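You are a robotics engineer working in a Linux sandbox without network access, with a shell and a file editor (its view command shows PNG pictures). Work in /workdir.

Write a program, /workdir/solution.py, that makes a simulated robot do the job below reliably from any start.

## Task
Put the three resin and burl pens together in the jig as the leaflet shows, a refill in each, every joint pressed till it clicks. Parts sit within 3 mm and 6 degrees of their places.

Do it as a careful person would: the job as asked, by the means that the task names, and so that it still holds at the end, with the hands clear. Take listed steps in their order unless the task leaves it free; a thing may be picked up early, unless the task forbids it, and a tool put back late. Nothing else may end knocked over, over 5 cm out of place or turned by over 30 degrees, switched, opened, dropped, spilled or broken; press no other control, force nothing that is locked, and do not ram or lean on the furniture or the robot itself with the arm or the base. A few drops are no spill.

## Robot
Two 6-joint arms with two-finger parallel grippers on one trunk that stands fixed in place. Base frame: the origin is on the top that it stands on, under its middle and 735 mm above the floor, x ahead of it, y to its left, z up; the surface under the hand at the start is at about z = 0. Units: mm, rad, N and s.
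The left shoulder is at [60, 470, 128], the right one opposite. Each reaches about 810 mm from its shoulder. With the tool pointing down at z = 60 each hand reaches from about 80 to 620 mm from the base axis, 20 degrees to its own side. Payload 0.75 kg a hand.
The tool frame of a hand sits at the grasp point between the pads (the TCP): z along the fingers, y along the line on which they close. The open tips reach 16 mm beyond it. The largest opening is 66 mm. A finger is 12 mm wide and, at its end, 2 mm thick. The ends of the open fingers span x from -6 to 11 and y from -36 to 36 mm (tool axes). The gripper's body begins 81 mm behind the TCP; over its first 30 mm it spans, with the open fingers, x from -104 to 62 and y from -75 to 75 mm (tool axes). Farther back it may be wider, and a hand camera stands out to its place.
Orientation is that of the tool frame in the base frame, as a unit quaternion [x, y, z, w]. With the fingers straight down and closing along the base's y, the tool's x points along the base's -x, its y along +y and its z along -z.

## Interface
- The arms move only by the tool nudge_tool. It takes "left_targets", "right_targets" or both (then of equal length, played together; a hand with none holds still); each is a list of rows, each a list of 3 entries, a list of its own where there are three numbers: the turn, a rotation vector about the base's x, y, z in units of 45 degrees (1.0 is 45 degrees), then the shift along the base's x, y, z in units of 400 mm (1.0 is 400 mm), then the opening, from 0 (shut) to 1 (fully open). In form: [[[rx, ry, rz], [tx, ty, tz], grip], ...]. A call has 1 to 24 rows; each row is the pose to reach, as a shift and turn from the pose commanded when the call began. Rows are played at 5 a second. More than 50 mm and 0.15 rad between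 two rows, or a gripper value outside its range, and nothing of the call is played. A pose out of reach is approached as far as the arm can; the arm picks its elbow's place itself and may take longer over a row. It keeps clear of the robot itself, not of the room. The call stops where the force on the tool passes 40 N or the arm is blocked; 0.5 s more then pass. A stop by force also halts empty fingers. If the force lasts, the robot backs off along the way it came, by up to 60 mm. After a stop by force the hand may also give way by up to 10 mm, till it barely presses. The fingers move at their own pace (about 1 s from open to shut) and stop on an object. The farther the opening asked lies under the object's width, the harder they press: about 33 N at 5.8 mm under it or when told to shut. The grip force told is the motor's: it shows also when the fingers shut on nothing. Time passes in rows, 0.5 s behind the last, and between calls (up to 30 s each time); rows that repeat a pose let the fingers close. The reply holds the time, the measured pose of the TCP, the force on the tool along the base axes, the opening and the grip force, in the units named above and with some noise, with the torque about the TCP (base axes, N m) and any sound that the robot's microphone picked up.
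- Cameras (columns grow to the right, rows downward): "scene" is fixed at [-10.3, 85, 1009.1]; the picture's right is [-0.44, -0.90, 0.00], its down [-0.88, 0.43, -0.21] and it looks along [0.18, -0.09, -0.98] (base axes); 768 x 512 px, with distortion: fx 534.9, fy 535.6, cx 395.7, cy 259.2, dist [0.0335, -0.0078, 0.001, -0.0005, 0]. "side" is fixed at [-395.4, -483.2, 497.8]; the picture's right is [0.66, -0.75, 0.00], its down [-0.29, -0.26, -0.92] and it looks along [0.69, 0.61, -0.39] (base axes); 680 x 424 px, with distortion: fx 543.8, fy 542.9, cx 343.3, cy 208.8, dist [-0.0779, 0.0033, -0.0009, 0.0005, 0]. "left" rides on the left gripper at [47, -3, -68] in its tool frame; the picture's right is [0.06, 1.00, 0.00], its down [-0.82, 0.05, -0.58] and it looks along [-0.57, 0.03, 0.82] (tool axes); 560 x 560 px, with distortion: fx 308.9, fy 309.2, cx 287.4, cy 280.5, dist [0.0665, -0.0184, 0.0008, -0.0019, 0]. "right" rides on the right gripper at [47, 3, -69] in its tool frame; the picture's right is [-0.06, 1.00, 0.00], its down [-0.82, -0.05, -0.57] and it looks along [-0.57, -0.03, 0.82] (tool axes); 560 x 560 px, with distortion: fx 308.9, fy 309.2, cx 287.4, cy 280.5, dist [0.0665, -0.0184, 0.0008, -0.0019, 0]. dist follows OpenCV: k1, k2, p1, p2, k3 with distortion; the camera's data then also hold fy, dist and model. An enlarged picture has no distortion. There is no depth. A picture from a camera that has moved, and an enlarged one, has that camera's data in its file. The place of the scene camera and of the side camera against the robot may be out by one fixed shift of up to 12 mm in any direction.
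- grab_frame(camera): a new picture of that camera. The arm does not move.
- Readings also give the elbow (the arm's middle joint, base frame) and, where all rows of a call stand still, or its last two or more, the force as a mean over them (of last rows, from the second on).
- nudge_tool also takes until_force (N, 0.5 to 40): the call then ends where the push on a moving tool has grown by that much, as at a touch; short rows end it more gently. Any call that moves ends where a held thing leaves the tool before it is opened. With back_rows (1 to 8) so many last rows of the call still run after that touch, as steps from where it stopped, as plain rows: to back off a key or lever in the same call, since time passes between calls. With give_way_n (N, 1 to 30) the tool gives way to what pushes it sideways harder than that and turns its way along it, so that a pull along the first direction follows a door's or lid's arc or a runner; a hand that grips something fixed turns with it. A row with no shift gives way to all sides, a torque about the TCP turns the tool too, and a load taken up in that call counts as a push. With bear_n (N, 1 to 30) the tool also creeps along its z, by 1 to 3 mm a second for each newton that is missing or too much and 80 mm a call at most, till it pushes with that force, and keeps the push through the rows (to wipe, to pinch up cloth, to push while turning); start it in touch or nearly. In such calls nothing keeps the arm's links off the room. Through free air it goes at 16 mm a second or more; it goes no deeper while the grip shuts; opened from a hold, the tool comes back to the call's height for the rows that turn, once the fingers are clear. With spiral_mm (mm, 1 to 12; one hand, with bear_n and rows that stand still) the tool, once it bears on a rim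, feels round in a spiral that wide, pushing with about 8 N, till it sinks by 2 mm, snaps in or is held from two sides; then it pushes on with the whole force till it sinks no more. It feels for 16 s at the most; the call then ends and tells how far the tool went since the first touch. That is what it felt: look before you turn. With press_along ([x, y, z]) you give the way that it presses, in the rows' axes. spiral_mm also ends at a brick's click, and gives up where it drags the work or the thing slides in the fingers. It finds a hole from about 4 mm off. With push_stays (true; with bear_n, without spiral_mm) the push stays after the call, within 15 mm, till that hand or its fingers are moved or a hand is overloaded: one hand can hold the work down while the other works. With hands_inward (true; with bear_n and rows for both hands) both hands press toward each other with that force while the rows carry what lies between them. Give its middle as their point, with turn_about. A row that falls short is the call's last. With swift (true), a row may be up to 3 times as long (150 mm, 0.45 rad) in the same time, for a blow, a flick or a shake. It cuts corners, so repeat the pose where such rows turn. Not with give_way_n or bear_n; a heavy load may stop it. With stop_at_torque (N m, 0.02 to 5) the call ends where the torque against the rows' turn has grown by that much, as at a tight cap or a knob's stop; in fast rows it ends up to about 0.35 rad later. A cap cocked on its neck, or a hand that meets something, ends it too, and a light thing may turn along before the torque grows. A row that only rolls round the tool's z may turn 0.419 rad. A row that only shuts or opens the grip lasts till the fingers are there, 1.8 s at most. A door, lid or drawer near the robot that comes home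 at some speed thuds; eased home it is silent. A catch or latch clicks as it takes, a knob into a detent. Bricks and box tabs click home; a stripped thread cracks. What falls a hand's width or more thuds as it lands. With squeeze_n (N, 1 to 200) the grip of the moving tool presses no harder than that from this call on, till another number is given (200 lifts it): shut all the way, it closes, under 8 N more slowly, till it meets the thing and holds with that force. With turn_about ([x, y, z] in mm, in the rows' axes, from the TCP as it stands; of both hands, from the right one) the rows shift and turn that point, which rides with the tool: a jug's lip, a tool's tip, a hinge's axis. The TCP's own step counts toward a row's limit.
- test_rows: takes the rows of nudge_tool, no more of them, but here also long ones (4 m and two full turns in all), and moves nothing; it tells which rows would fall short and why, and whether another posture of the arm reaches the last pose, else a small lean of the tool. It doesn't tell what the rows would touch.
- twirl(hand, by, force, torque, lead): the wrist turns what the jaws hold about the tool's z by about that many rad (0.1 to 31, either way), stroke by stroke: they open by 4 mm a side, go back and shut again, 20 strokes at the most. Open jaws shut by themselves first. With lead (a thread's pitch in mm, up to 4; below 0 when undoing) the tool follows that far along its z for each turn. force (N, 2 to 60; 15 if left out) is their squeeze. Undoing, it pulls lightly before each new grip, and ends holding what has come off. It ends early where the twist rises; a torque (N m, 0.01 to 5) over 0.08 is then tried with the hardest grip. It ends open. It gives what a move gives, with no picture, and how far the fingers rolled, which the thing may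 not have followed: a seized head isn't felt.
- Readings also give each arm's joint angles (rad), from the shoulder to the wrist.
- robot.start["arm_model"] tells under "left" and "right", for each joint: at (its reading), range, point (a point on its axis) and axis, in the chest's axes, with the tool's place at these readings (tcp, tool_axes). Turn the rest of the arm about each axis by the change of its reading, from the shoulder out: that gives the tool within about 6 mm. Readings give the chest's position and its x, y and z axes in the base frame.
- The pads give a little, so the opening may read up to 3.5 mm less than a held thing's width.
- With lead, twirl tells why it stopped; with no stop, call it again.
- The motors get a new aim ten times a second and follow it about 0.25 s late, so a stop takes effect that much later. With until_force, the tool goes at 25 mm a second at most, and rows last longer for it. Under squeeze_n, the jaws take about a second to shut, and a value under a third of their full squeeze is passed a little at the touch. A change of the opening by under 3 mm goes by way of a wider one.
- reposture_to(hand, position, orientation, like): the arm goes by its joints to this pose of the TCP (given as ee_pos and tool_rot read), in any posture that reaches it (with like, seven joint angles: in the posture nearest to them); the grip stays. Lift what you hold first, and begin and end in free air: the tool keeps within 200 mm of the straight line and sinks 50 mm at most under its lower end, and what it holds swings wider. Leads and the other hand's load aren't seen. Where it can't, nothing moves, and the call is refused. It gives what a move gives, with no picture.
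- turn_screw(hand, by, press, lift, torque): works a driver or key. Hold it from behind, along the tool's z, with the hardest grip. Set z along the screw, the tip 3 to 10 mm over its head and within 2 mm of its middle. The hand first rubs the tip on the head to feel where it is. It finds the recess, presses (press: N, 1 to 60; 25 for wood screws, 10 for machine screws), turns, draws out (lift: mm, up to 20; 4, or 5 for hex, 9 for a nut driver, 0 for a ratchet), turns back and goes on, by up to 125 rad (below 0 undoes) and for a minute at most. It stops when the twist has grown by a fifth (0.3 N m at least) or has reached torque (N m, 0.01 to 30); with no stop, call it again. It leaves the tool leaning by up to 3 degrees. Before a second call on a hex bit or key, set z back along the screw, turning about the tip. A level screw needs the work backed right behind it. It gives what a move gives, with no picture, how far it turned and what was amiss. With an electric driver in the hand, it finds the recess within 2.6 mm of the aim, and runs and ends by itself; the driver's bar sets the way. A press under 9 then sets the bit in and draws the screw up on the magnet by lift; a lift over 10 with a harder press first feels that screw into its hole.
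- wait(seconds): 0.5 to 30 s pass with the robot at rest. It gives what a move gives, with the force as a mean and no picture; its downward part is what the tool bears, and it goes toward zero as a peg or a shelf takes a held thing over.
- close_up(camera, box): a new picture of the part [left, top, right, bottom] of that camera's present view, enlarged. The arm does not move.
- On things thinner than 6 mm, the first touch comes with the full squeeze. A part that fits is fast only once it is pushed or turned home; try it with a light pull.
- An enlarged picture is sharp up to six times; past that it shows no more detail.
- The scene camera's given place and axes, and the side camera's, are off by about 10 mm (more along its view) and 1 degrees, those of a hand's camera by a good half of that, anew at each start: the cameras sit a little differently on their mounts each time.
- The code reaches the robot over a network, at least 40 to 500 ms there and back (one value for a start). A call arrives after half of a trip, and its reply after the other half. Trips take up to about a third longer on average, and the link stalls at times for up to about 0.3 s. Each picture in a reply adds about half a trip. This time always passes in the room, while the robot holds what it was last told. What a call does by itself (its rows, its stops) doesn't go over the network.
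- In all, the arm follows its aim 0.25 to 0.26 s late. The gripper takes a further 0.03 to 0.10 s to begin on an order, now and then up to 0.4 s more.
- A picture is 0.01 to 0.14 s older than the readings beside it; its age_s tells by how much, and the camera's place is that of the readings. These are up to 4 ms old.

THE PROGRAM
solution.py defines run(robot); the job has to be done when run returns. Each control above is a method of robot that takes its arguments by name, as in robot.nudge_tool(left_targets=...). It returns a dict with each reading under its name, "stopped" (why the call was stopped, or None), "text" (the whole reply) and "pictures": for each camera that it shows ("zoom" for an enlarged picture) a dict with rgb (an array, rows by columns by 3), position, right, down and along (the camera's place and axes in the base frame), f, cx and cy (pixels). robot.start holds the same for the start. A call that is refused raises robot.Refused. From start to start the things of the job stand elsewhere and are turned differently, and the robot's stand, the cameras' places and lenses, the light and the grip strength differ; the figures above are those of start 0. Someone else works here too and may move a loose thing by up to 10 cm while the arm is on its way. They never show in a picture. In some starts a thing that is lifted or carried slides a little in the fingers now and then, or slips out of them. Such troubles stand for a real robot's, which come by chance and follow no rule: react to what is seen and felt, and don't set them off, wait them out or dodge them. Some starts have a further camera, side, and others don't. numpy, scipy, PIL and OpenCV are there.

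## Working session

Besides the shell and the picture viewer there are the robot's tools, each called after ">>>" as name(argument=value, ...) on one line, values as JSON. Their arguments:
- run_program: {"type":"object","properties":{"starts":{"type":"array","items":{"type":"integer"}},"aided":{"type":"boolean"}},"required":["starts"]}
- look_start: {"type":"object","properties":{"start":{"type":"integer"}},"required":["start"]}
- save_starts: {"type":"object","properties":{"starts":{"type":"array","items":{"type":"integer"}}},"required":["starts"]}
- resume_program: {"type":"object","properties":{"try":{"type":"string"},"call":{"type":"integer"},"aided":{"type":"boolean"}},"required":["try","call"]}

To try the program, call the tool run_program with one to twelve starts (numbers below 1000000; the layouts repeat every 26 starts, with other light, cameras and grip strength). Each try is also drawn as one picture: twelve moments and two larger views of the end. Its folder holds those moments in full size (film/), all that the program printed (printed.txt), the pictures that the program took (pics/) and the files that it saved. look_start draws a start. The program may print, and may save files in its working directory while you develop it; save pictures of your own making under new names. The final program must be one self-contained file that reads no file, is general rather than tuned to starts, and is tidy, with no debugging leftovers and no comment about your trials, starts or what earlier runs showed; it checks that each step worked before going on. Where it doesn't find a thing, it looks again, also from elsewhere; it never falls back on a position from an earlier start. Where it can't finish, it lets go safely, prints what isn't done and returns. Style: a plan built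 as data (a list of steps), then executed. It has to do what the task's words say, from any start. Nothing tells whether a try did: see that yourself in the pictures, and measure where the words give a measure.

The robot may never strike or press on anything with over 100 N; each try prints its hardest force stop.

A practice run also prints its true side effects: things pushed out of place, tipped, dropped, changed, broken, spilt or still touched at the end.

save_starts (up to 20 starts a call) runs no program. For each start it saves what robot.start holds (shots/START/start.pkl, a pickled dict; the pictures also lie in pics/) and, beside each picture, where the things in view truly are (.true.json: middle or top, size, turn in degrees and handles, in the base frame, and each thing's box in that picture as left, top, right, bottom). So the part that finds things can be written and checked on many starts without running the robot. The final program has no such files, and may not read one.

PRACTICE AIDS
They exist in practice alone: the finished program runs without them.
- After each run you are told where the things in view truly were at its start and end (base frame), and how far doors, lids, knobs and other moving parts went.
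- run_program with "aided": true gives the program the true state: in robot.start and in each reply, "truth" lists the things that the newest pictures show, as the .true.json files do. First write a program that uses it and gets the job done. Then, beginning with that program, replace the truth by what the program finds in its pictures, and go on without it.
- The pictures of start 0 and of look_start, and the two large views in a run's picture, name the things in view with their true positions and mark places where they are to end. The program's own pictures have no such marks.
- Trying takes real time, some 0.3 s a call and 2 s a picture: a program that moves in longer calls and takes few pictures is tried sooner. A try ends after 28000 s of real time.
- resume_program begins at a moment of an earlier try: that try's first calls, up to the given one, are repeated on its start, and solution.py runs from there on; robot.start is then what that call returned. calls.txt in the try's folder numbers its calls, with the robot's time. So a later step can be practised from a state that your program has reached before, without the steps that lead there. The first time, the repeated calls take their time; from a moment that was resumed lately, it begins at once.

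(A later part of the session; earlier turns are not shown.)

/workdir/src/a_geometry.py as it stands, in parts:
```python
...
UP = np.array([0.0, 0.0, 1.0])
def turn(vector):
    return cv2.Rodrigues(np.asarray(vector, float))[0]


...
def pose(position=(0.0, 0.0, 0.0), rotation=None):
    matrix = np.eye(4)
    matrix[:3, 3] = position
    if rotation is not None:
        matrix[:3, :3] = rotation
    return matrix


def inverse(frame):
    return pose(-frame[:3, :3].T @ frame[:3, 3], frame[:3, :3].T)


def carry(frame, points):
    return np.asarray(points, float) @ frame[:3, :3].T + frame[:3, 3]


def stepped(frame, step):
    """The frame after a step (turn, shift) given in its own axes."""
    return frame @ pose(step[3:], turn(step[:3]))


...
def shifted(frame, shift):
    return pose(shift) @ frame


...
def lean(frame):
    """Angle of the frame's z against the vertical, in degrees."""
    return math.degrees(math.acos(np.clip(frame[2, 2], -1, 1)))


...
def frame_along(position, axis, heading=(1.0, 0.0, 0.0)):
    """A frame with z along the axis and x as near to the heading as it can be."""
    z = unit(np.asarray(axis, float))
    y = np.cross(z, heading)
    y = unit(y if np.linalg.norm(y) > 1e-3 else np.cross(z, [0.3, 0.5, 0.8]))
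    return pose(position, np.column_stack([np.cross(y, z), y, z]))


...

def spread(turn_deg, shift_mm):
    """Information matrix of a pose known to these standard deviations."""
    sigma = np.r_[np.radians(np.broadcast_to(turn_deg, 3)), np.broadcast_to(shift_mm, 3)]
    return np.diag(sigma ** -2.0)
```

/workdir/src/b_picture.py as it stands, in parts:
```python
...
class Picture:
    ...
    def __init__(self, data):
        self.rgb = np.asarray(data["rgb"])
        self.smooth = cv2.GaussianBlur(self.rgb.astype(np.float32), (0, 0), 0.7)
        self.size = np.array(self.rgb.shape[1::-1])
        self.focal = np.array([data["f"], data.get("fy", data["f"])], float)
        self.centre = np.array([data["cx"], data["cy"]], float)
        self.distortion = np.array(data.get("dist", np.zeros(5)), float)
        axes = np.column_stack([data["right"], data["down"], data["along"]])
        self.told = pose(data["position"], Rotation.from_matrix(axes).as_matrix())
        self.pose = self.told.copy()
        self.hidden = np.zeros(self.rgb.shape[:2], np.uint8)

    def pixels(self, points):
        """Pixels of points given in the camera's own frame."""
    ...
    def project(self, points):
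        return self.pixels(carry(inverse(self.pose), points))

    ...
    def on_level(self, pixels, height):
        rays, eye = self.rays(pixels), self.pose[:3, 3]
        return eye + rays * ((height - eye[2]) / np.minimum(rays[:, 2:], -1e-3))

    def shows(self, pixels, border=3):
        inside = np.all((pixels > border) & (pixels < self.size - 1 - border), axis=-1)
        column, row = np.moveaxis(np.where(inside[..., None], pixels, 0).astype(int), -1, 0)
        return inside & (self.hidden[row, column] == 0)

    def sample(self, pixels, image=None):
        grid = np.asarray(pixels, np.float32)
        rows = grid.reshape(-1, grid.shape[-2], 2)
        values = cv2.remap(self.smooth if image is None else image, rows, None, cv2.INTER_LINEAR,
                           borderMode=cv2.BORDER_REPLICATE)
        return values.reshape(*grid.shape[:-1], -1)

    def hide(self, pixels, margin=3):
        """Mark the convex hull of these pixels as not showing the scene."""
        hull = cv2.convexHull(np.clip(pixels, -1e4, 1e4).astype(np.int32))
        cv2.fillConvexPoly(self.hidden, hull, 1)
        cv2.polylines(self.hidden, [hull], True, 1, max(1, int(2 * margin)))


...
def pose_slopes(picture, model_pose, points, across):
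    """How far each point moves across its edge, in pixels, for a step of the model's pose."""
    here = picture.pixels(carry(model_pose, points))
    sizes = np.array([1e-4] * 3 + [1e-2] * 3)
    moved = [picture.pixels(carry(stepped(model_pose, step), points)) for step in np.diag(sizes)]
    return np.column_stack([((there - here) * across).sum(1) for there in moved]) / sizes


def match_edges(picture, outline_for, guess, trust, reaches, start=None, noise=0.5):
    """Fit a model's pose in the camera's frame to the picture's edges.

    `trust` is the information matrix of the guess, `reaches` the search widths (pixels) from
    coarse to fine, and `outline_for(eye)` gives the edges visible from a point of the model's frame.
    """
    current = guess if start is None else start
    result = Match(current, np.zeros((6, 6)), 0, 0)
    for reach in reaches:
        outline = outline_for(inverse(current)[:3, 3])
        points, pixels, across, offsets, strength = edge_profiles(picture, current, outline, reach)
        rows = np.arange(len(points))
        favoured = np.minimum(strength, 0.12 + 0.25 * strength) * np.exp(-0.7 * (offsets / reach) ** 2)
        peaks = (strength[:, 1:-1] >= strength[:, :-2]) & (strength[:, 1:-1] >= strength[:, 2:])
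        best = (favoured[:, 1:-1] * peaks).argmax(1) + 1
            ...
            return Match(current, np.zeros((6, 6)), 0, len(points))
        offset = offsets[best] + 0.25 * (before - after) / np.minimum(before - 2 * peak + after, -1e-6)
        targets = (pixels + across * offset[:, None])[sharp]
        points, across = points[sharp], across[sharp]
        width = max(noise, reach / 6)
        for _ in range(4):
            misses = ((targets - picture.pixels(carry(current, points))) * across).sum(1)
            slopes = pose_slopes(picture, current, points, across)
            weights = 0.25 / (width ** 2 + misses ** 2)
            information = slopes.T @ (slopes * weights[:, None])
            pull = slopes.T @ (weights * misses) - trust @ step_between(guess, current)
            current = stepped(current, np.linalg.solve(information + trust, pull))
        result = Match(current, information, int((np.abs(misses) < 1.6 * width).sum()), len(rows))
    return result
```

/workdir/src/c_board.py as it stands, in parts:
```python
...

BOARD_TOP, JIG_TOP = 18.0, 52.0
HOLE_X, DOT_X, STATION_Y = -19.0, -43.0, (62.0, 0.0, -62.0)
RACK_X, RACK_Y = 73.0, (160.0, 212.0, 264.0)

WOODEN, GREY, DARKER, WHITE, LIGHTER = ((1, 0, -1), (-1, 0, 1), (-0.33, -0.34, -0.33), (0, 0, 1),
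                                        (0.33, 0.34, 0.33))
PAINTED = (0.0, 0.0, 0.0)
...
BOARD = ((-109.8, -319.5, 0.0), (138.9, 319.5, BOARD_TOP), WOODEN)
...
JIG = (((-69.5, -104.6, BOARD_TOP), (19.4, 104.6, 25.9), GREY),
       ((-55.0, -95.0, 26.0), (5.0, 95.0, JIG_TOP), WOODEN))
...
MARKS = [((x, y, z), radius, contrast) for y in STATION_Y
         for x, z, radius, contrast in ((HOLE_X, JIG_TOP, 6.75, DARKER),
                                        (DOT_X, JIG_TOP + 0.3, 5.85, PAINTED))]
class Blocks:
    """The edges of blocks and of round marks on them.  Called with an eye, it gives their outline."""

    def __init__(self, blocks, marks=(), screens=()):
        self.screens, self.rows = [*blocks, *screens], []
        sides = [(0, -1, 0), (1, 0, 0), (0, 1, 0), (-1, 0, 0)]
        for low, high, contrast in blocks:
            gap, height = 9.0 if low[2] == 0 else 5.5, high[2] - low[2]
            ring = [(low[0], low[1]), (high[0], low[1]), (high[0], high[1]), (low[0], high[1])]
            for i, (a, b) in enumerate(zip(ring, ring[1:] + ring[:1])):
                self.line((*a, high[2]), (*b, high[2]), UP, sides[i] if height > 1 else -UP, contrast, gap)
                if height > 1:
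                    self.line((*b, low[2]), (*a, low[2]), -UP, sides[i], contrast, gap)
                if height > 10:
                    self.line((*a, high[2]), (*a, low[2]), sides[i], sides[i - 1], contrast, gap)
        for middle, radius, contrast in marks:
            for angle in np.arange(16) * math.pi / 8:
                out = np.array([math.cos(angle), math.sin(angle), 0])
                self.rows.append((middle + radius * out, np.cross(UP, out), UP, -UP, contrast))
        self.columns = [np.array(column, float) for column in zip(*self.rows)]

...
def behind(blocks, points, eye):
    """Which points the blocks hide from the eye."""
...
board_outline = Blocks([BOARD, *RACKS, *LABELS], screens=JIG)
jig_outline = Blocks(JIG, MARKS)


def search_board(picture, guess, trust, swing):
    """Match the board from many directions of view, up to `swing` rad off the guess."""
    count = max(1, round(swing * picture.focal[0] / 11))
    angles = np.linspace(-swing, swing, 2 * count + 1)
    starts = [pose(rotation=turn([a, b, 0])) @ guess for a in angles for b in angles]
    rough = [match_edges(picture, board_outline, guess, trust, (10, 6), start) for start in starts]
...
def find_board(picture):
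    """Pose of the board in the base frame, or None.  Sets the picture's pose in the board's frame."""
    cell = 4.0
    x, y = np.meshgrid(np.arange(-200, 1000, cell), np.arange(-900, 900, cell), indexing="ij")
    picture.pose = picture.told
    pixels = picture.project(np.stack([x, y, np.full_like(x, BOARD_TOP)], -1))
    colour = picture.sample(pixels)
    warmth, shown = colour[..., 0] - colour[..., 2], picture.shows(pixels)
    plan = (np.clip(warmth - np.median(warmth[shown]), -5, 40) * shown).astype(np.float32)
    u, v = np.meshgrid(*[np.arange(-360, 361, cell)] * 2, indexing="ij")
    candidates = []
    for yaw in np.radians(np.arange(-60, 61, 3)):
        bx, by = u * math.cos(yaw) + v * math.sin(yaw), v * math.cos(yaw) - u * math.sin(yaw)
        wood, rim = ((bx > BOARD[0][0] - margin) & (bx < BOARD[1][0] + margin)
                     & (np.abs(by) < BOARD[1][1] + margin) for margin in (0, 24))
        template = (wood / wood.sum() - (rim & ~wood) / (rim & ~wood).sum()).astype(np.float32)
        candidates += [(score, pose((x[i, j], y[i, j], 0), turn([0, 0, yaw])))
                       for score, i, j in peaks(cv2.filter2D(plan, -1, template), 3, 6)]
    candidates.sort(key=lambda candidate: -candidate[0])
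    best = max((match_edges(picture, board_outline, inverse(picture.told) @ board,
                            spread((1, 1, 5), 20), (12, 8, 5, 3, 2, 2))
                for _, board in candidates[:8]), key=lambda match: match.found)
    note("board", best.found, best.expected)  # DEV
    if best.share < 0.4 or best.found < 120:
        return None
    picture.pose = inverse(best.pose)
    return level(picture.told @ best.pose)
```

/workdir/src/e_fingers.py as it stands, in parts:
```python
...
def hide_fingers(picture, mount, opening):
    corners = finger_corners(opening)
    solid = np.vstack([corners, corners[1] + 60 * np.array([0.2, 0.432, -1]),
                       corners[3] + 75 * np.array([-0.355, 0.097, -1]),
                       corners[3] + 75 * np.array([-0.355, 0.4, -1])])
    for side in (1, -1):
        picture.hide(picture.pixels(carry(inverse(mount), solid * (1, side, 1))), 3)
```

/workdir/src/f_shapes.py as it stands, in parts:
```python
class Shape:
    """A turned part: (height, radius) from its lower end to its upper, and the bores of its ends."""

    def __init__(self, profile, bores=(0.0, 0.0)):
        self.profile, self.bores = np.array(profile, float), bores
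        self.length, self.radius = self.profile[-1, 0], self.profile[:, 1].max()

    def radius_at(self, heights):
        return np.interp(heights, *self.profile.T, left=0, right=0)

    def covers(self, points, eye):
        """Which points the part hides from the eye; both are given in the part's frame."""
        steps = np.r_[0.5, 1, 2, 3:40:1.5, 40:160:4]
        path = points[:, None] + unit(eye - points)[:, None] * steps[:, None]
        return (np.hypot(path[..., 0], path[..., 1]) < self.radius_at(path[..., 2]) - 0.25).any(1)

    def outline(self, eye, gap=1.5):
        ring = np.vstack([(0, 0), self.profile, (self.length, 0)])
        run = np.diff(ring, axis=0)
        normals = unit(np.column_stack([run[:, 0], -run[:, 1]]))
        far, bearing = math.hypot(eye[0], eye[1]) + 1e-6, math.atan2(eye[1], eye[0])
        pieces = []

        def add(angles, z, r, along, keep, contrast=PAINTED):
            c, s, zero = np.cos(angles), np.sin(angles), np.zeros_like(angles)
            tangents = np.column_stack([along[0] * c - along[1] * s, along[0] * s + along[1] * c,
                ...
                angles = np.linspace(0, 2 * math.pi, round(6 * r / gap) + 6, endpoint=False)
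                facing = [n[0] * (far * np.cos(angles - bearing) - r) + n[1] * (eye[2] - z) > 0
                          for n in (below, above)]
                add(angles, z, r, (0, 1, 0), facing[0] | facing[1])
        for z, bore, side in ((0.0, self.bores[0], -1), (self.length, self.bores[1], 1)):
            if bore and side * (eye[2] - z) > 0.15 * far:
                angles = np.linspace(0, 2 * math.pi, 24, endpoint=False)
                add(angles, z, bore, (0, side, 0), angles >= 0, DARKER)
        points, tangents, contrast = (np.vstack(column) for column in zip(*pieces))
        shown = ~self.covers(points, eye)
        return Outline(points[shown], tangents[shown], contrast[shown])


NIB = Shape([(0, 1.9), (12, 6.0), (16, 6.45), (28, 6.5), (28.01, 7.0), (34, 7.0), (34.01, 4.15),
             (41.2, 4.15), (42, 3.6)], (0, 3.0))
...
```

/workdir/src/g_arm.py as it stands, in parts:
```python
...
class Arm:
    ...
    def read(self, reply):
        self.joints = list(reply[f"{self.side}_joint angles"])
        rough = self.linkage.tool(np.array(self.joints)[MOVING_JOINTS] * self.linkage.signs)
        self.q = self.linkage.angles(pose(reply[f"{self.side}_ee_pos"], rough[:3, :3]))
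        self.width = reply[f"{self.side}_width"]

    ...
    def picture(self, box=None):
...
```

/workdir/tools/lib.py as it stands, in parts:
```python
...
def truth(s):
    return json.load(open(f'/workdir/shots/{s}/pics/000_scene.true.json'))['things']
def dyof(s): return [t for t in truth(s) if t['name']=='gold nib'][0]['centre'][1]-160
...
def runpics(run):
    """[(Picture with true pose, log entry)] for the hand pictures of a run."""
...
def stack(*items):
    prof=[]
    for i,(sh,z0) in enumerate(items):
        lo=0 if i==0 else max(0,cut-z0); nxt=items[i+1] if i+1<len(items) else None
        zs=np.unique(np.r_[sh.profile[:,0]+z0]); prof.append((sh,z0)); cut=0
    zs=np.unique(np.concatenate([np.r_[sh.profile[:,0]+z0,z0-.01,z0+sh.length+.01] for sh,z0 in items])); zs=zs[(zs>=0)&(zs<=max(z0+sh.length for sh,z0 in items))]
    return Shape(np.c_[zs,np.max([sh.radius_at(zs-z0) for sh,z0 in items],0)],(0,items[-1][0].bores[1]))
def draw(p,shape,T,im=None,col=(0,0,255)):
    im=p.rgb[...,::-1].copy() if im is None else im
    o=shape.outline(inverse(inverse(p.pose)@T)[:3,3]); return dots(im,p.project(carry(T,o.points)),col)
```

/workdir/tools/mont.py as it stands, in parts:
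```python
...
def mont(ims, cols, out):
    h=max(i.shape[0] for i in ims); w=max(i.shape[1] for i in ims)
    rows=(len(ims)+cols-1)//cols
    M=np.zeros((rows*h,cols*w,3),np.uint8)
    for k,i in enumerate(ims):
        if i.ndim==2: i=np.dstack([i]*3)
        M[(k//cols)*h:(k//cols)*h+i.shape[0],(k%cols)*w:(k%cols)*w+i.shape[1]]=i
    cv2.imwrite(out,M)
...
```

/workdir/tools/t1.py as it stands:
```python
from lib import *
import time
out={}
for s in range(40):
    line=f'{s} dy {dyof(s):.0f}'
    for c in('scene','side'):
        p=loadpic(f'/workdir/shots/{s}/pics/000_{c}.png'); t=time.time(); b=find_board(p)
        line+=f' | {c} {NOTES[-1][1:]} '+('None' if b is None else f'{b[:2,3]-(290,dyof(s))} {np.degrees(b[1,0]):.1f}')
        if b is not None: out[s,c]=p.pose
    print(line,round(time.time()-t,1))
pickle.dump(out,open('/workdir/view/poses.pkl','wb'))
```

View /workdir/view/m.png

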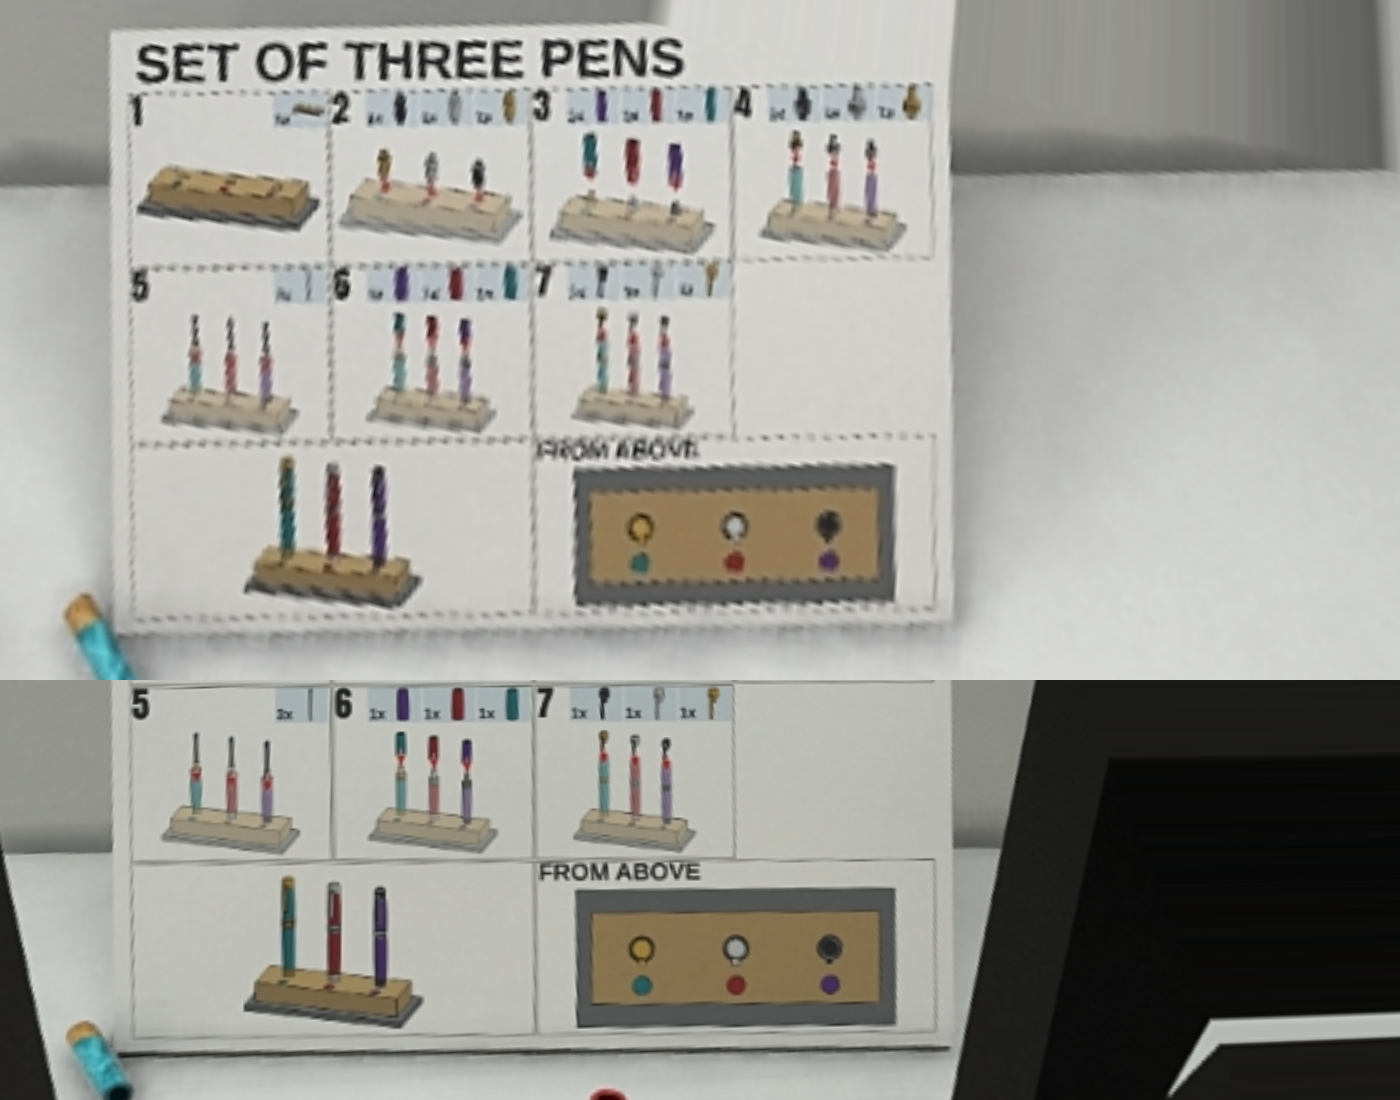

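```bash
cd /workdir; cat exp/e10.py exp/e11.py; tail -40 runs/013_start0/printed.txt | cut -c1-220
```

```text
def run(robot):
    np.set_printoptions(suppress=True,linewidth=250,precision=1)
    log,L,R=restore(robot); pt=(3.3,0,54)
    try:
        L.go(grasp((-10,80,170),0)); L.go(grasp((-25,50,140),0)); L.line(grasp((-19,62,122),0))
        for off in((3,0),(2,0),(0,1.8),(-1.4,0),(0,-1.2),(.9,0)):
            T=grasp((-19+off[0],62+off[1],115),0); L.line(T,1.5,pt=pt); L.settle(T,.4,4,pt); print('OFF',off,carry(L.tool,pt)); R.watch((-19,62,70),30,'hover')
            L.line(shifted(T,(0,0,-7)),.8,learn=False,relax=False,pt=pt); print('DOWN',carry(L.tool,pt),L.force); R.watch((-19,62,70),30,'down')
            if carry(L.tool,pt)[2]<67.5 and off[0]==.9: break
            L.line(shifted(T,(0,0,5)),2,pt=pt)
        T=grasp((-19,62,104),0); L.line(T,1,learn=False,relax=False,pt=pt); I=np.zeros(6)
        for f in range(0,30,2):
            e=L.load(T,pt,f,I); I+=.3*e; print('LOAD',f,carry(L.tool,pt),L.force,e*1e3,L.width)
            if 'snap' in L.reply['text']: break
        R.watch((-19,62,70),30,'snapped'); L.load(T,pt,0); print(carry(L.tool,pt),L.force)
    finally: done(log,L,R)
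def run(robot):
    np.set_printoptions(suppress=True,linewidth=250,precision=1); Arm.verbose=False
    log,L,R=restore(robot); pt=(3.3,0,54)
    try:
        L.go(grasp((-10,80,170),0)); L.go(grasp((-25,50,140),0)); L.line(grasp((-19,62,122),0)); snapped=False
        for off in(3.6,2.9,2.3,1.7,1.1,0):
            T=grasp((-19+off,62,115),0); L.line(T,1.5,pt=pt); L.settle(T,.4,4,pt); print('OFF',off,carry(L.tool,pt))
            L.line(shifted(T,(0,0,-5)),.8,learn=False,relax=False,pt=pt); I=np.zeros(6)
            for f in(4,8,12,15,18):
                e=L.load(T,pt,f,I); I+=.3*e; print('  LOAD',f,carry(L.tool,pt),L.force,e*1e3,L.width)
                if 'snap' in L.reply['text']: snapped=True; break
                if f==4: R.watch((-19,62,70),30,'down')
            R.watch((-19,62,70),30,'loaded'); L.load(T,pt,0)
            if snapped: break
            L.line(shifted(T,(0,0,5)),2,pt=pt)
        T=grasp((-19,62,103),0); L.line(shifted(T,(0,0,6)),1,learn=False,pt=pt); print('pull',carry(L.tool,pt),L.force); R.watch((-19,62,70),30,'pulled'); L.line(T,1,learn=False,pt=pt)
        for x in(6,12,18,26):
            L.line(T@pose((0,0,54))@pose(rotation=turn((0,-x/70,0)))@pose((0,0,-54)) if 0 else shifted(T,(x,0,0)),1,learn=False,pt=pt); print('side',x,carry(L.tool,(3.3,0,12)),carry(L.tool,pt),L.force,L.width); R.watch((-19,62,70),30,'bent')
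        L.line(T,1,learn=False,pt=pt); L.settle(T,.6); L.hand(28); R.watch((-19,62,70),30,'back')
    finally: done(log,L,R)
   mv 4 d [ -5.   7.   3.  -0. -15.  -6.] err [ 2.5  0.8 -0.3 -1.8 -0.1  1.7] [ 0.6  0.2 -0.3]
   mv 3 d [-3. -1.  0.  2.  0. -2.] err [ 2.5  0.7 -0.6 -1.8  0.2  1.7] [ 0.6  0.2 -0.2]
   mv 3 d [-3. -1.  1.  2. -0. -2.] err [ 2.2  0.8 -1.  -1.8  0.6  1.4] [ 0.5  0.1 -0.1]
   mv 3 d [-2. -1.  1.  2. -1. -1.] err [ 1.3  0.3 -0.5  0.2  0.6  1.5] [0.5 0.3 0. ]
   mv 3 d [-1. -0.  0. -0. -1. -1.] err [ 1.1  0.1 -0.2  0.2  0.5  1.3] [0.4 0.3 0. ]
OFF (-1.4, 0) [-20.   62.3  73. ]
   mv 9 d [ -1.   6.  15.  -0. -22.  -1.] err [ 1.4 -0.5 -7.9  0.2  3.8  1.5] [ 1.4 -1.2  2.5]
DOWN [-19.   60.8  68.5] [ 0.1 -0.9  5.9]
   mv 5 d [ -1.  -9. -19.  -0.  33.  -2.] err [ 0.9 -1.   0.5  0.2 -0.1 -0.9] [0.3 0.3 0.3]
   mv 4 d [  1.  11.   2.  -0. -12.   2.] err [ 0.2  0.1 -0.7  0.1  4.9 -1.6] [-0.4  1.   0.2]
   mv 3 d [-0. -0.  1. -0. -5.  2.] err [-0.2 -0.  -0.3  0.2 -0.3 -2. ] [ 0.1 -0.2  0.1]
OFF (0, -1.2) [-18.9  60.6  73.1]
   mv 9 d [  0.   6.  16.  -0. -21.   2.] err [ -0.    0.5 -10.4   0.1   5.3   0.2] [ 1.  -1.8  2.8]
DOWN [-18.   59.   68.8] [ 1.7 -2.4  9.8]
   mv 5 d [  0. -10. -16.  -0.  31.  -0.] err [ 0.5  0.  -0.2 -3.9  1.5 -1.2] [-0.8 -0.1  0.1]
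   mv 4 d [  3.   2.  15.   4. -18.   4.] err [ 0.3 -2.2  3.6  0.1 -0.  -2.5] [-0.3  1.  -0.1]
   mv 3 d [-0.  2. -4. -0.  0.  2.] err [ 0.9  2.6 -2.6 -1.9 -2.7  3.1] [ 0.6 -1.2 -0.4]
   mv 3 d [-1. -3.  3.  2.  3. -3.] err [ 0.6 -1.4  3.1 -1.9 -5.3 -0.2] [ 0.  -0.5 -0.3]
   mv 3 d [-1.  1. -3.  2.  5.  0.] err [ 0.2 -1.6 -4.1  0.1  2.1 -0.7] [ 0.5 -0.8  1.9]
   mv 3 d [-0.  2.  4. -0. -2.  1.] err [ 0.5 -0.1 -3.9 -1.9 -1.6 -0.3] [ 0.6 -1.6  1.2]
OFF (0.9, 0) [-17.5  60.4  74.2]
   mv 11 d [ -1.   6.  19.   2. -19.   0.] err [ 1.1 -2.9 -3.9  0.1 -0.9  0.3] [ 1.2 -1.3  2.4]
DOWN [-16.9  60.7  68.4] [ 0.  -0.1  3.9]
   mv 5 d [ -1.  -7. -23.  -0.  37.  -0.] err [ 1.2 -0.1  2.4 -3.9  0.   0.5] [-0.7  0.5 -0.6]
   mv 16 d [ -3.  12.  35.   4. -49.  -2.] err [  2.   -1.5 -13.   -1.9   7.8   1.2] [ 1.5 -1.9  4.4]
LOAD 0 [-18.   61.5  66.5] [-0.2  1.8 -0.9] [-1.4 -1.3  2.4 -0.2  0.6 -0.6] 14.0
LOAD 2 [-18.1  61.5  66.4] [ 2.1 -3.7  5.7] [-1.1 -1.7  2.2 -0.2  1.1 -0.2] 14.0
LOAD 4 [-18.4  61.6  66.2] [ 1.7 -2.8  7. ] [-1.9 -2.7  3.1  1.9 -0.8 -1.1] 14.0
LOAD 6 [-18.7  61.8  65.6] [0.3 0.6 6.6] [-1.3 -1.1 -0.4  1.8  2.2 -0.4] 14.0
LOAD 8 [-19.1  62.2  65. ] [ 1.3 -2.3 10.4] [-1.  -1.1 -0.5  1.8  0.1 -0.2] 14.0
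LOAD 10 [-19.2  62.3  64.6] [-0.1  1.6  9.2] [-1.   0.5 -2.2  1.8  1.3 -0.1] 14.0
LOAD 12 [-19.1  62.3  62.5] [ 2.6 -3.2 10.1] [-1.2 -4.4 -0.5  1.8  0.5 -0.4] 14.0
   ! ['heard: snap']
LOAD 14 [-19.2  62.7  60.5] [ 3.1 -4.7 13.6] [-0.2 -4.7  0.1 -0.1 -1.8 -1.4] 14.0
[-19.   62.4  60.7] [-0.6  1.5 -0.1]
[array([[-116.3,  -24. ,  -24.1,  -63.5, -107.9, -480.8],
       [   0.2,    0.1,   -1.9,   -1.1,    0. ,   -4.2],
       [   3.7,   10.6,    5.9,    2.4,    4.1,    4.8]]), array([[-116.3,  -18.9,  -22. ,  -64.1, -111.1, -480.8],
       [   0. ,    0. ,    0. ,    0. ,    0. ,    0. ],
       [   4.5,   10. ,    5.5,    2.5,    3. ,    4.5]])]
```

```bash
cd /workdir; python3 - <<'E'
import re
s=open('src/a_geometry.py').read()
a=s.index('def spread(')
s=s[:a]+'''def rolled(frame, degrees):
    """The frame turned about its own z."""
    return frame @ pose(rotation=turn(UP * math.radians(degrees)))


def advanced(frame, distance):
    """The frame moved along its own z."""
    return frame @ pose(UP * distance)


def spread(turn_deg, shift_mm, pivot=(0.0, 0.0, 0.0)):
    """Information matrix of a pose known to these standard deviations, as it turns about a pivot."""
    sigma = np.r_[np.radians(np.broadcast_to(turn_deg, 3)), np.broadcast_to(shift_mm, 3)]
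    at_pivot = np.eye(6)
    at_pivot[3:, :3] = np.cross(np.eye(3), pivot).T
    return at_pivot.T @ np.diag(sigma ** -2.0) @ at_pivot


'''
open('src/a_geometry.py','w').write(s)

s=open('src/b_picture.py').read()
s=s.replace('''def match_edges(picture, outline_for, guess, trust, reaches, start=None, noise=0.5):''','''def match_edges(picture, outline_for, guess, trust, reaches, start=None, noise=0.5, worth=200):''')
s=s.replace('''gives the edges visible from a point of the model's frame.
''','''gives the edges visible from a point of the model's frame.
    All edge points together count as `worth` independent ones at the most.
''')
s=s.replace("weights = 0.25 / (width ** 2 + misses ** 2)","weights = min(0.25, worth / len(points)) / (width ** 2 + misses ** 2)")
s=s.replace('''        self.hidden = np.zeros(self.rgb.shape[:2], np.uint8)
''','''        self.hidden = np.zeros(self.rgb.shape[:2], np.uint8)
        self.edge_maps = {}
''')
s=s.replace('''    def hide(self, pixels, margin=3):
        """Mark the convex hull of these pixels as not showing the scene."""
        hull = cv2.convexHull(np.clip(pixels, -1e4, 1e4).astype(np.int32))
        cv2.fillConvexPoly(self.hidden, hull, 1)
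        cv2.polylines(self.hidden, [hull], True, 1, max(1, int(2 * margin)))
''','''    def patch(self, pixels, margin=0):
        """A mask of the convex hull of these pixels."""
        hull = cv2.convexHull(np.clip(pixels, -1e4, 1e4).astype(np.int32))
        mask = cv2.fillConvexPoly(np.zeros_like(self.hidden), hull, 1)
        return cv2.polylines(mask, [hull], True, 1, max(1, int(2 * margin)))

    def hide(self, pixels, margin=3):
        self.hidden |= self.patch(pixels, margin)

    def edges(self, shrink):
        """How much of an edge there is, from 0 to 1, across each of eight directions."""
        if shrink not in self.edge_maps:
            rows, columns = self.size[::-1] // shrink
            small = cv2.resize(self.smooth[:rows * shrink, :columns * shrink], (columns, rows),
                               interpolation=cv2.INTER_AREA)
            dx, dy = (cv2.Sobel(np.log(small + 10), -1, *order) for order in ((1, 0), (0, 1)))
            change = [np.linalg.norm(dx * math.cos(angle) + dy * math.sin(angle), axis=-1)
                      for angle in np.arange(8) * math.pi / 8]
            self.edge_maps[shrink] = [
                cv2.GaussianBlur(np.clip((change[i] - 0.8 * change[i - 4]) / 0.6, 0, 1), (0, 0), 0.8)
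                for i in range(8)]
        return self.edge_maps[shrink]
''')
s+='''def slide(picture, outline_for, guess, trust):
    """Slide a model's outline over the picture: its best score, and the pose in the camera's frame."""
    outline = outline_for(inverse(guess)[:3, 3])
    pixels = picture.pixels(carry(guess, outline.points))
    shown = picture.shows(pixels)
    if shown.sum() < 12:
        return 0.0, guess
    points, pixels = outline.points[shown], pixels[shown]
    along = picture.pixels(carry(guess, points + 0.05 * outline.tangents[shown])) - pixels
    directions = np.round(np.arctan2(-along[:, 0], along[:, 1]) * 8 / math.pi).astype(int) % 8
    middle = points.mean(0)
    slopes = pose_slopes(picture, guess, np.array([middle, middle]), np.eye(2))
    gain = np.linalg.solve(trust, slopes.T)
    wander = slopes @ gain
    shrink = max(1, round(0.4 * picture.focal[0] / carry(guess, middle)[2]))
    span = int(np.clip(3 * math.sqrt(wander.diagonal().max()) / shrink, 2, 120))
    maps = [np.pad(edges, span + 1, constant_values=0.15) for edges in picture.edges(shrink)]
    score = sum(maps[direction][row + 1:row + 2 * span + 2, column + 1:column + 2 * span + 2]
                for direction, (column, row) in zip(directions, (pixels // shrink).astype(int)))
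    shifts = np.stack(np.meshgrid(*[np.arange(-span, span + 1) * shrink] * 2), -1).reshape(-1, 2)
    score = score.ravel() / len(points) - 0.008 * (shifts @ np.linalg.inv(wander) * shifts).sum(1)
    return score.max(), stepped(guess, gain @ np.linalg.solve(wander, shifts[score.argmax()]))


def locate(picture, outline_for, guess, trust, starts=None, worth=15):
    """Fit a model near a guess.  The poses, also that of the match, are in the board's frame."""
    def seen(frame):
        return inverse(picture.pose) @ frame

    scale = picture.focal[0] / max(seen(guess)[2, 3], 60)
    noise = max(0.5, 0.08 * scale)
    reaches = [max(noise * 4, scale * reach) for reach in (2.0, 1.2, 0.7, 0.4, 0.3)]
    slid = sorted((slide(picture, outline_for, seen(start), trust) for start in starts or [guess]),
                  key=lambda scored: -scored[0])
    match = max((match_edges(picture, outline_for, seen(guess), trust, reaches, start, noise, worth)
                 for _, start in slid[:3]), key=lambda match: match.found)
    match.pose = picture.pose @ match.pose
    return match


'''
open('src/b_picture.py','w').write(s)

s=open('src/c_board.py').read()
s=s.replace('''    def __init__(self, blocks, marks=(), screens=()):''','''    def __init__(self, blocks, marks=(), screens=(), gap=6.0):''')
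s=s.replace("gap, height = 9.0 if low[2] == 0 else 5.5, high[2] - low[2]","height = high[2] - low[2]")
s=s.replace('''    best = max((match_edges(picture, board_outline, inverse(picture.told) @ board,
                            spread((1, 1, 5), 20), (12, 8, 5, 3, 2, 2))
                for _, board in candidates[:8]), key=lambda match: match.found)
''','''    guesses = [inverse(picture.told) @ board @ pose((along, across, 0)) for _, board in candidates[:4]
               for along in (-20, 0, 20) for across in (-50, -25, 0, 25, 50)]
    best = max((match_edges(picture, board_outline, guess, spread((1, 1, 5), 20), (12, 8, 5, 3, 2, 2))
                for guess in guesses), key=lambda match: match.found)
''')
s=s.replace('''jig_outline = Blocks(JIG, MARKS)
''','''jig_outline = Blocks(JIG, MARKS)

# The leaflet leans on an easel.  Its frame has z off the sheet, x up it from the middle of its foot.
LEAFLET_SIZE, LEAFLET_SLOPE = (297.0, 420.0), 60.0
LEAFLET_PLAN = ((10.5, -181.0, -0.1), (79.0, -22.0, 0.0), DARKER)
leaflet_outline = Blocks([LEAFLET_PLAN, ((22.0, -173.5, -0.1), (67.5, -29.5, 0.0), WOODEN),
                          ((0.0, -210.0, -0.1), (297.0, 210.0, 0.0), LIGHTER)])
''')
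s=s.replace('''WOODEN, GREY''','''WOODEN, GREY''')
open('src/c_board.py','w').write(s.rstrip('\n')+'\n\n\n')

s=open('src/f_shapes.py').read().lstrip('\n')
s='# ------------------------------------------------------------------------------------ the parts\n\n'+s
s=s.replace('''    """A turned part: (height, radius) from its lower end to its upper, and the bores of its ends."""

    def __init__(self, profile, bores=(0.0, 0.0)):
        self.profile, self.bores = np.array(profile, float), bores
''','''    """A turned part: (height, radius) from its lower end to its upper, the bores of its ends, and
    the block of a clip."""

    def __init__(self, profile, bores=(0.0, 0.0), clip=None):
        self.profile, self.bores, self.clip = np.array(profile, float), bores, clip
''')
s=s.replace('''    def outline(self, eye, gap=1.5):
''','''    def surface(self, low=-99.0, high=999.0):
        """Points on the part's surface between two heights."""
        heights = np.linspace(max(low, 0), min(high, self.length), 9)
        angles = np.linspace(0, 2 * math.pi, 12, endpoint=False)
        return np.array([(radius * math.cos(angle), radius * math.sin(angle), height)
                         for height, radius in zip(heights, self.radius_at(heights)) for angle in angles])

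    def outline(self, eye, above=-99.0, gap=1.5):
        """The edges that show from the eye, where all below a height is hidden."""
''')
s=s.replace('''        points, tangents, contrast = (np.vstack(column) for column in zip(*pieces))
        shown = ~self.covers(points, eye)
''','''        if self.clip:
            clip = Blocks([self.clip], gap=gap)(eye)
            pieces.append((clip.points, clip.tangents, 0 * clip.contrast))
        points, tangents, contrast = (np.vstack(column) for column in zip(*pieces))
        shown = (~self.covers(points, eye) & ~behind([self.clip] if self.clip else [], points, eye)
                 & ((points[:, 2] > above) | (np.hypot(*points[:, :2].T) > self.radius + 1)))
''')
a=s.index('NIB = Shape')
s=s[:a]+'''@dataclass(frozen=True)
class Kind:
    name: str
    shape: Shape
    seat: float           # height of its lower end in the finished pen
    entry: float          # how far it slides in, or on
    pinches: tuple        # heights at which it may be held, the best first
    clicks: bool = True
    resin: tuple = None   # the heights between which it is resin
    rack: tuple = None    # x, sign of y, and z of its places on the board, and how deep it sits there


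NIB = Kind("nib", Shape([(0, 1.9), (12, 6.0), (16, 6.45), (28, 6.5), (28.01, 7.0), (34, 7.0),
                         (34.01, 4.15), (41.2, 4.15), (42, 3.6)], (0, 3.0)),
           HOLE_FLOOR, 24, (32.5,), clicks=False, rack=(-RACK_X, 1, 20.0, 21.2))
LONG = Kind("long barrel", Shape([(0, 6.95), (10, 7.4), (20, 7.75), (38, 8.1), (58, 7.85)], (4.35, 4.35)),
            62, 8, (42, 34, 51, 24, 14), resin=(0, 43))
BAND = Kind("band", Shape([(0, 3.6), (0.7, 4.15), (8, 4.15), (8.01, 8.25), (19, 8.25), (19.01, 4.15),
                           (32.3, 4.15), (33, 3.6)], (3.0, 3.0)),
            112, 8, (15,), rack=(RACK_X, 1, 21.0, 8.0))
REFILL = Kind("refill", Shape([(0, 0.5), (6, 2.5), (98, 2.5)]),
              62, 83, (91,), clicks=False, rack=(RACK_X, -1, 22.0, 30.0))
SHORT = Kind("short barrel", Shape([(0, 7.8), (12, 7.95), (26, 7.6), (42, 6.95)], (4.35, 4.35)),
             131, 14, (27, 35, 18, 10), resin=(10, 42))
CAP = Kind("clip cap", Shape([(0, 3.6), (0.7, 4.15), (8, 4.15), (8.01, 7.15), (17, 7.15), (20.3, 5.8),
                              (21.5, 3.4), (22, 0.1)], clip=((-10.4, -2.25, -23), (-8.8, 2.25, 12.6), PAINTED)),
           165, 8, (14.5,), rack=(-RACK_X, -1, 47.0, 8.0))


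@dataclass(eq=False)
class Part:
    kind: Kind
    colour: str
    pose: np.ndarray = None    # z along its axis, from its lower end; None while it is missing
    racked: bool = False
    fitted: bool = False

    def __str__(self):
        return f"{self.colour} {self.kind.name}"

    @property
    def lying(self):
        return lean(self.pose) > 45

    @property
    def middle(self):
        return carry(self.pose, (0, 0, self.kind.shape.length / 2))

    def surface(self):
        return carry(self.pose, self.kind.shape.surface())


'''
open('src/f_shapes.py','w').write(s)
s=open('src/c_board.py').read()
s=s.replace("BOARD_TOP, JIG_TOP = 18.0, 52.0","BOARD_TOP, JIG_TOP, HOLE_FLOOR = 18.0, 52.0, 28.0")
open('src/c_board.py','w').write(s)
s=open('src/g_arm.py').read().lstrip('\n')
open('src/g_arm.py','w').write('# ------------------------------------------------------------------------------------ moving\n\n'+s.rstrip('\n')+'\n\n\n')
s=open('src/e_fingers.py').read()
s=s.replace("picture.hide(picture.pixels(carry(inverse(mount), solid * (1, side, 1))), 3)","picture.hide(picture.pixels(carry(inverse(mount), solid * (1, side, 1))), picture.focal[0] / 130)")
open('src/e_fingers.py','w').write(s.rstrip('\n')+'\n\n\n')
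E
cat > src/h_sight.py <<'E'
# ------------------------------------------------------------------------------------ recognising

HUES = {"teal": 180.0, "red": -8.0, "purple": 55.0}   # directions in the plane of chroma()
WORK_AREA = ((-215.0, -440.0), (260.0, 440.0))


def chroma(rgb):
    """Red against green and blue against green."""
    levels = np.log(np.asarray(rgb, np.float32) + 6)
    return levels[..., ::2] - levels[..., 1:2]


def tint(rgb, colour):
    """How strongly pixels have a resin's colour; from about 0.1 on they have it."""
    angle = math.radians(HUES[colour])
    along, across = np.moveaxis(chroma(rgb) @ turn(UP * angle)[:2, :2], -1, 0)
    return along - 1.5 * np.abs(across)


def resin_mask(picture, colour):
    mask = (tint(picture.smooth, colour) > 0.16) & (picture.hidden == 0)
    return cv2.morphologyEx(mask.astype(np.uint8), cv2.MORPH_CLOSE, np.ones((3, 3)))


def blobs(mask, least):
    """Middle pixels of the mask's patches, the largest first."""
    _, _, stats, middles = cv2.connectedComponentsWithStats(mask)
    areas = stats[1:, cv2.CC_STAT_AREA]
    return [middles[1 + i] for i in np.argsort(-areas) if areas[i] >= least]


def colour_of(picture, points):
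    """The middling colour of those points that the picture shows, or None if it shows few."""
    pixels = picture.project(points)
    shown = picture.shows(pixels)
    return np.median(picture.sample(pixels[shown]), axis=0) if shown.mean() > 0.8 else None


def grounds(point, slack=7.0):
    """The heights on which a thing may rest at a place."""
    outside = np.maximum(np.subtract(BOARD[0], point), np.subtract(point, BOARD[1]))[:2].max()
    return [height for height, possible in ((0.0, outside > -slack), (BOARD_TOP, outside < slack))
            if possible]


def lying_pose(shape, middle, heading):
    """A part on its side, its x pointing up."""
    axis = turn(UP * math.radians(heading))[:, 0]
    return advanced(frame_along(middle, axis, UP), -shape.length / 2)


def rest_trust(kind, lying, wander):
    """How well a resting part's pose is known, if it may have wandered so many millimetres."""
    if lying:
        return spread((4 * wander, 2, 0.1), (0.7, wander, wander), (0, 0, kind.shape.length / 2))
    return spread((0.4, 0.4, 0.1), (wander, wander, 0.7))


def resin_overlap(picture, mask, kind, frame):
    """Share of the resin in the picture and of the resin of a barrel at this pose that coincide."""
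    shape = kind.shape
    expected = picture.patch(picture.project(carry(frame, shape.surface(*kind.resin))))
    burl = (kind.resin[1], shape.length) if kind.resin[0] == 0 else (0, kind.resin[0])
    toward = carry(inverse(frame), picture.pose[:3, 3])[2] - np.mean(kind.resin)
    if toward * (np.mean(burl) - np.mean(kind.resin)) > 0:
        expected &= 1 - picture.patch(picture.project(carry(frame, shape.surface(*burl))))
    expected = (expected > 0) & (picture.hidden == 0)
    _, labels = cv2.connectedComponents(mask)
    seen = np.isin(labels, labels[expected]) & (mask > 0)
    return (seen & expected).sum() / max((seen | expected).sum(), 1)


def recognise(picture, pixel, kind, colour):
    """How well (0 to 1) a part of this kind explains what shows round a pixel, and its pose."""
    shape, guesses = kind.shape, []
    marked = np.mean(kind.resin) if kind.resin else shape.length / 2
    for ground in (0.0, BOARD_TOP):
        upright, flat = (picture.on_level(pixel, ground + height)[0] for height in (marked, shape.radius))
        if kind.resin and ground in grounds(upright, 12):
            guesses.append(pose((*upright[:2], ground)))
        if ground in grounds(flat, 12):
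            guesses += [advanced(lying_pose(shape, flat, heading), shape.length / 2 - marked)
                        for heading in range(0, 360, 10)]
    mask = resin_mask(picture, colour) if kind.resin else None

    def overlap(frame):
        return resin_overlap(picture, mask, kind, frame) if kind.resin else 1.0

    slid = []
    for guess in guesses:
        trust = rest_trust(kind, lean(guess) > 45, 4) + spread(0.1, 1e3)
        score, start = slide(picture, shape.outline, inverse(picture.pose) @ guess, trust)
        slid.append((score + 0.2 * (lean(guess) < 45), picture.pose @ start))
    slid.sort(key=lambda scored: -scored[0])
    best = (0.0, None)
    for _, start in sorted(slid[:8], key=lambda scored: -scored[0] * overlap(scored[1]))[:3]:
        match = locate(picture, shape.outline, start, rest_trust(kind, lean(start) > 45, 1.5))
        if match.expected > 40 and min(abs(match.pose[2, 3] - ground - shape.radius * (lean(start) > 45))
                                       for ground in grounds(Part(kind, colour, match.pose).middle)) < 5:
            best = max(best, (match.share * min(1, overlap(match.pose) / 0.8), match.pose),
                       key=lambda scored: scored[0])
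    return best


def leaflet_pose(x, y, yaw):
    return pose((x, y, 0), turn(UP * math.radians(yaw)) @ turn([0, -math.radians(LEAFLET_SLOPE), 0]))


def find_leaflet(picture):
    """The best match of the leaflet, by the wooden patch of its plan of the jig."""
    patch = np.mean(LEAFLET_PLAN[:2], axis=0)
    height = carry(leaflet_pose(0, 0, 0), patch)[2]
    x, y = np.meshgrid(np.arange(150.0, 420, 3), np.arange(-450.0, 450, 3), indexing="ij")
    pixels = picture.project(np.stack([x, y, np.full_like(x, height)], -1))
    warmth = np.clip(chroma(picture.sample(pixels)) @ (1, -1), 0, 0.7) * picture.shows(pixels)
    score = cv2.blur(warmth, (48, 19)) - 1.5 * cv2.blur(warmth, (62, 33))
    upright = leaflet_pose(0, 0, 0)[:3, :3]
    axes = np.kron(np.eye(2), upright)
    trust = axes.T @ spread((0.2, 0.2, 3), (12, 12, 0.7), upright @ patch) @ axes
    guesses = [shifted(leaflet_pose(0, 0, yaw), (x[i, j], y[i, j], height) - carry(leaflet_pose(0, 0, yaw), patch))
               for _, i, j in peaks(score, 2, 15) for yaw in range(-20, 21, 5)]
    return max((locate(picture, leaflet_outline, guess, trust, worth=50) for guess in guesses),
               key=lambda match: match.found)


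E
cat > tools/t3.py <<'E'
from lib import *
import time
ims=[]
for run in sys.argv[1:]:
    s=int(run.split('start')[1]); dy=dyof(s%26); P=runpics(run)
    for p,e in P:
        if e['box'] is None:
            t=time.time(); m=find_leaflet(p); print(run,'leaflet',m.found,m.expected,m.pose[:3,3],np.degrees(np.arctan2(-m.pose[0,1],m.pose[1,1])).round(1),round(time.time()-t,1))
        else:
            t=time.time(); res=[]
            for c in HUES:
                for px in blobs(resin_mask(p,c),1500)[:1]:
                    for k in(LONG,SHORT):
                        sc,T=recognise(p,px,k,c); res.append((sc,c,k,T))
            res.sort(key=lambda r:-r[0]); im=p.rgb[...,::-1].copy()
            for sc,c,k,T in res[:1]:
                if T is not None: draw(p,k.shape,T,im)
            ims.append(im); print('   ',[(round(sc,2),c,k.name[:4],None if T is None else Part(k,c,T).middle.round(1).tolist(),None if T is None else round(lean(T))) for sc,c,k,T in res[:3]],round(time.time()-t,1))
    print([(t['name'],(np.array(t['centre'])-(290,dy,0)).tolist()) for t in truth(s%26) if 'barrel' in t['name']])
mont([cv2.resize(i,None,fx=.5,fy=.5,interpolation=cv2.INTER_AREA) for i in ims],6,'/workdir/view/m.png')
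E
python3 tools/t3.py 017_start3 017_start6 017_start24; python3 tools/t1.py | grep -E "None|^5 "
```

```text
017_start3 leaflet 102 136 [211.02  47.6    0.37] 7.1 0.3
5 dy 25 | scene (575, 718) [13.17 15.02] 0.0 | side (713, 896) [18.67 -6.89] -0.4 2.5
6 dy -75 | scene (768, 886) [ 15.12 -13.36] 0.0 | side (154, 905) None 2.3
13 dy 25 | scene (532, 668) [-1.19 10.46] 0.3 | side (208, 868) None 2.3
20 dy -275 | scene (566, 658) [20.6  14.77] 0.4 | side (200, 914) None 2.2
28 dy -75 | scene (787, 895) [-18.34  13.17] -0.7 | side (156, 668) None 1.9
30 dy -175 | scene (566, 643) [-23.43   1.05] -0.2 | side (319, 853) None 2.4
32 dy -75 | scene (570, 646) [  7.94 -19.39] -1.0 | side (172, 890) None 2.4
35 dy -175 | scene (753, 842) [ 11.28 -16.44] -0.1 | side (139, 435) None 1.8Traceback (most recent call last):
  File "/workdir/tools/t3.py", line 14, in <module>
    sc,T=recognise(p,px,k,c); res.append((sc,c,k,T))
         ~~~~~~~~~^^^^^^^^^^
  File "/workdir/view/all.py", line 1036, in recognise
    score, start = slide(picture, shape.outline, inverse(picture.pose) @ guess, trust)
                   ~~~~~^^^^^^^^^^^^^^^^^^^^^^^^^^^^^^^^^^^^^^^^^^^^^^^^^^^^^^^^^^^^^^
  File "/workdir/view/all.py", line 277, in slide
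    outline = outline_for(inverse(guess)[:3, 3])
  File "/workdir/view/all.py", line 679, in outline
    & ((points[:, 2] > above) | (np.hypot(*points[:, :2].T) > self.radius + 1)))
        ^^^^^^^^^^^^^^^^^^^^
ValueError: operands could not be broadcast together with shapes (154,) (2,) 
```

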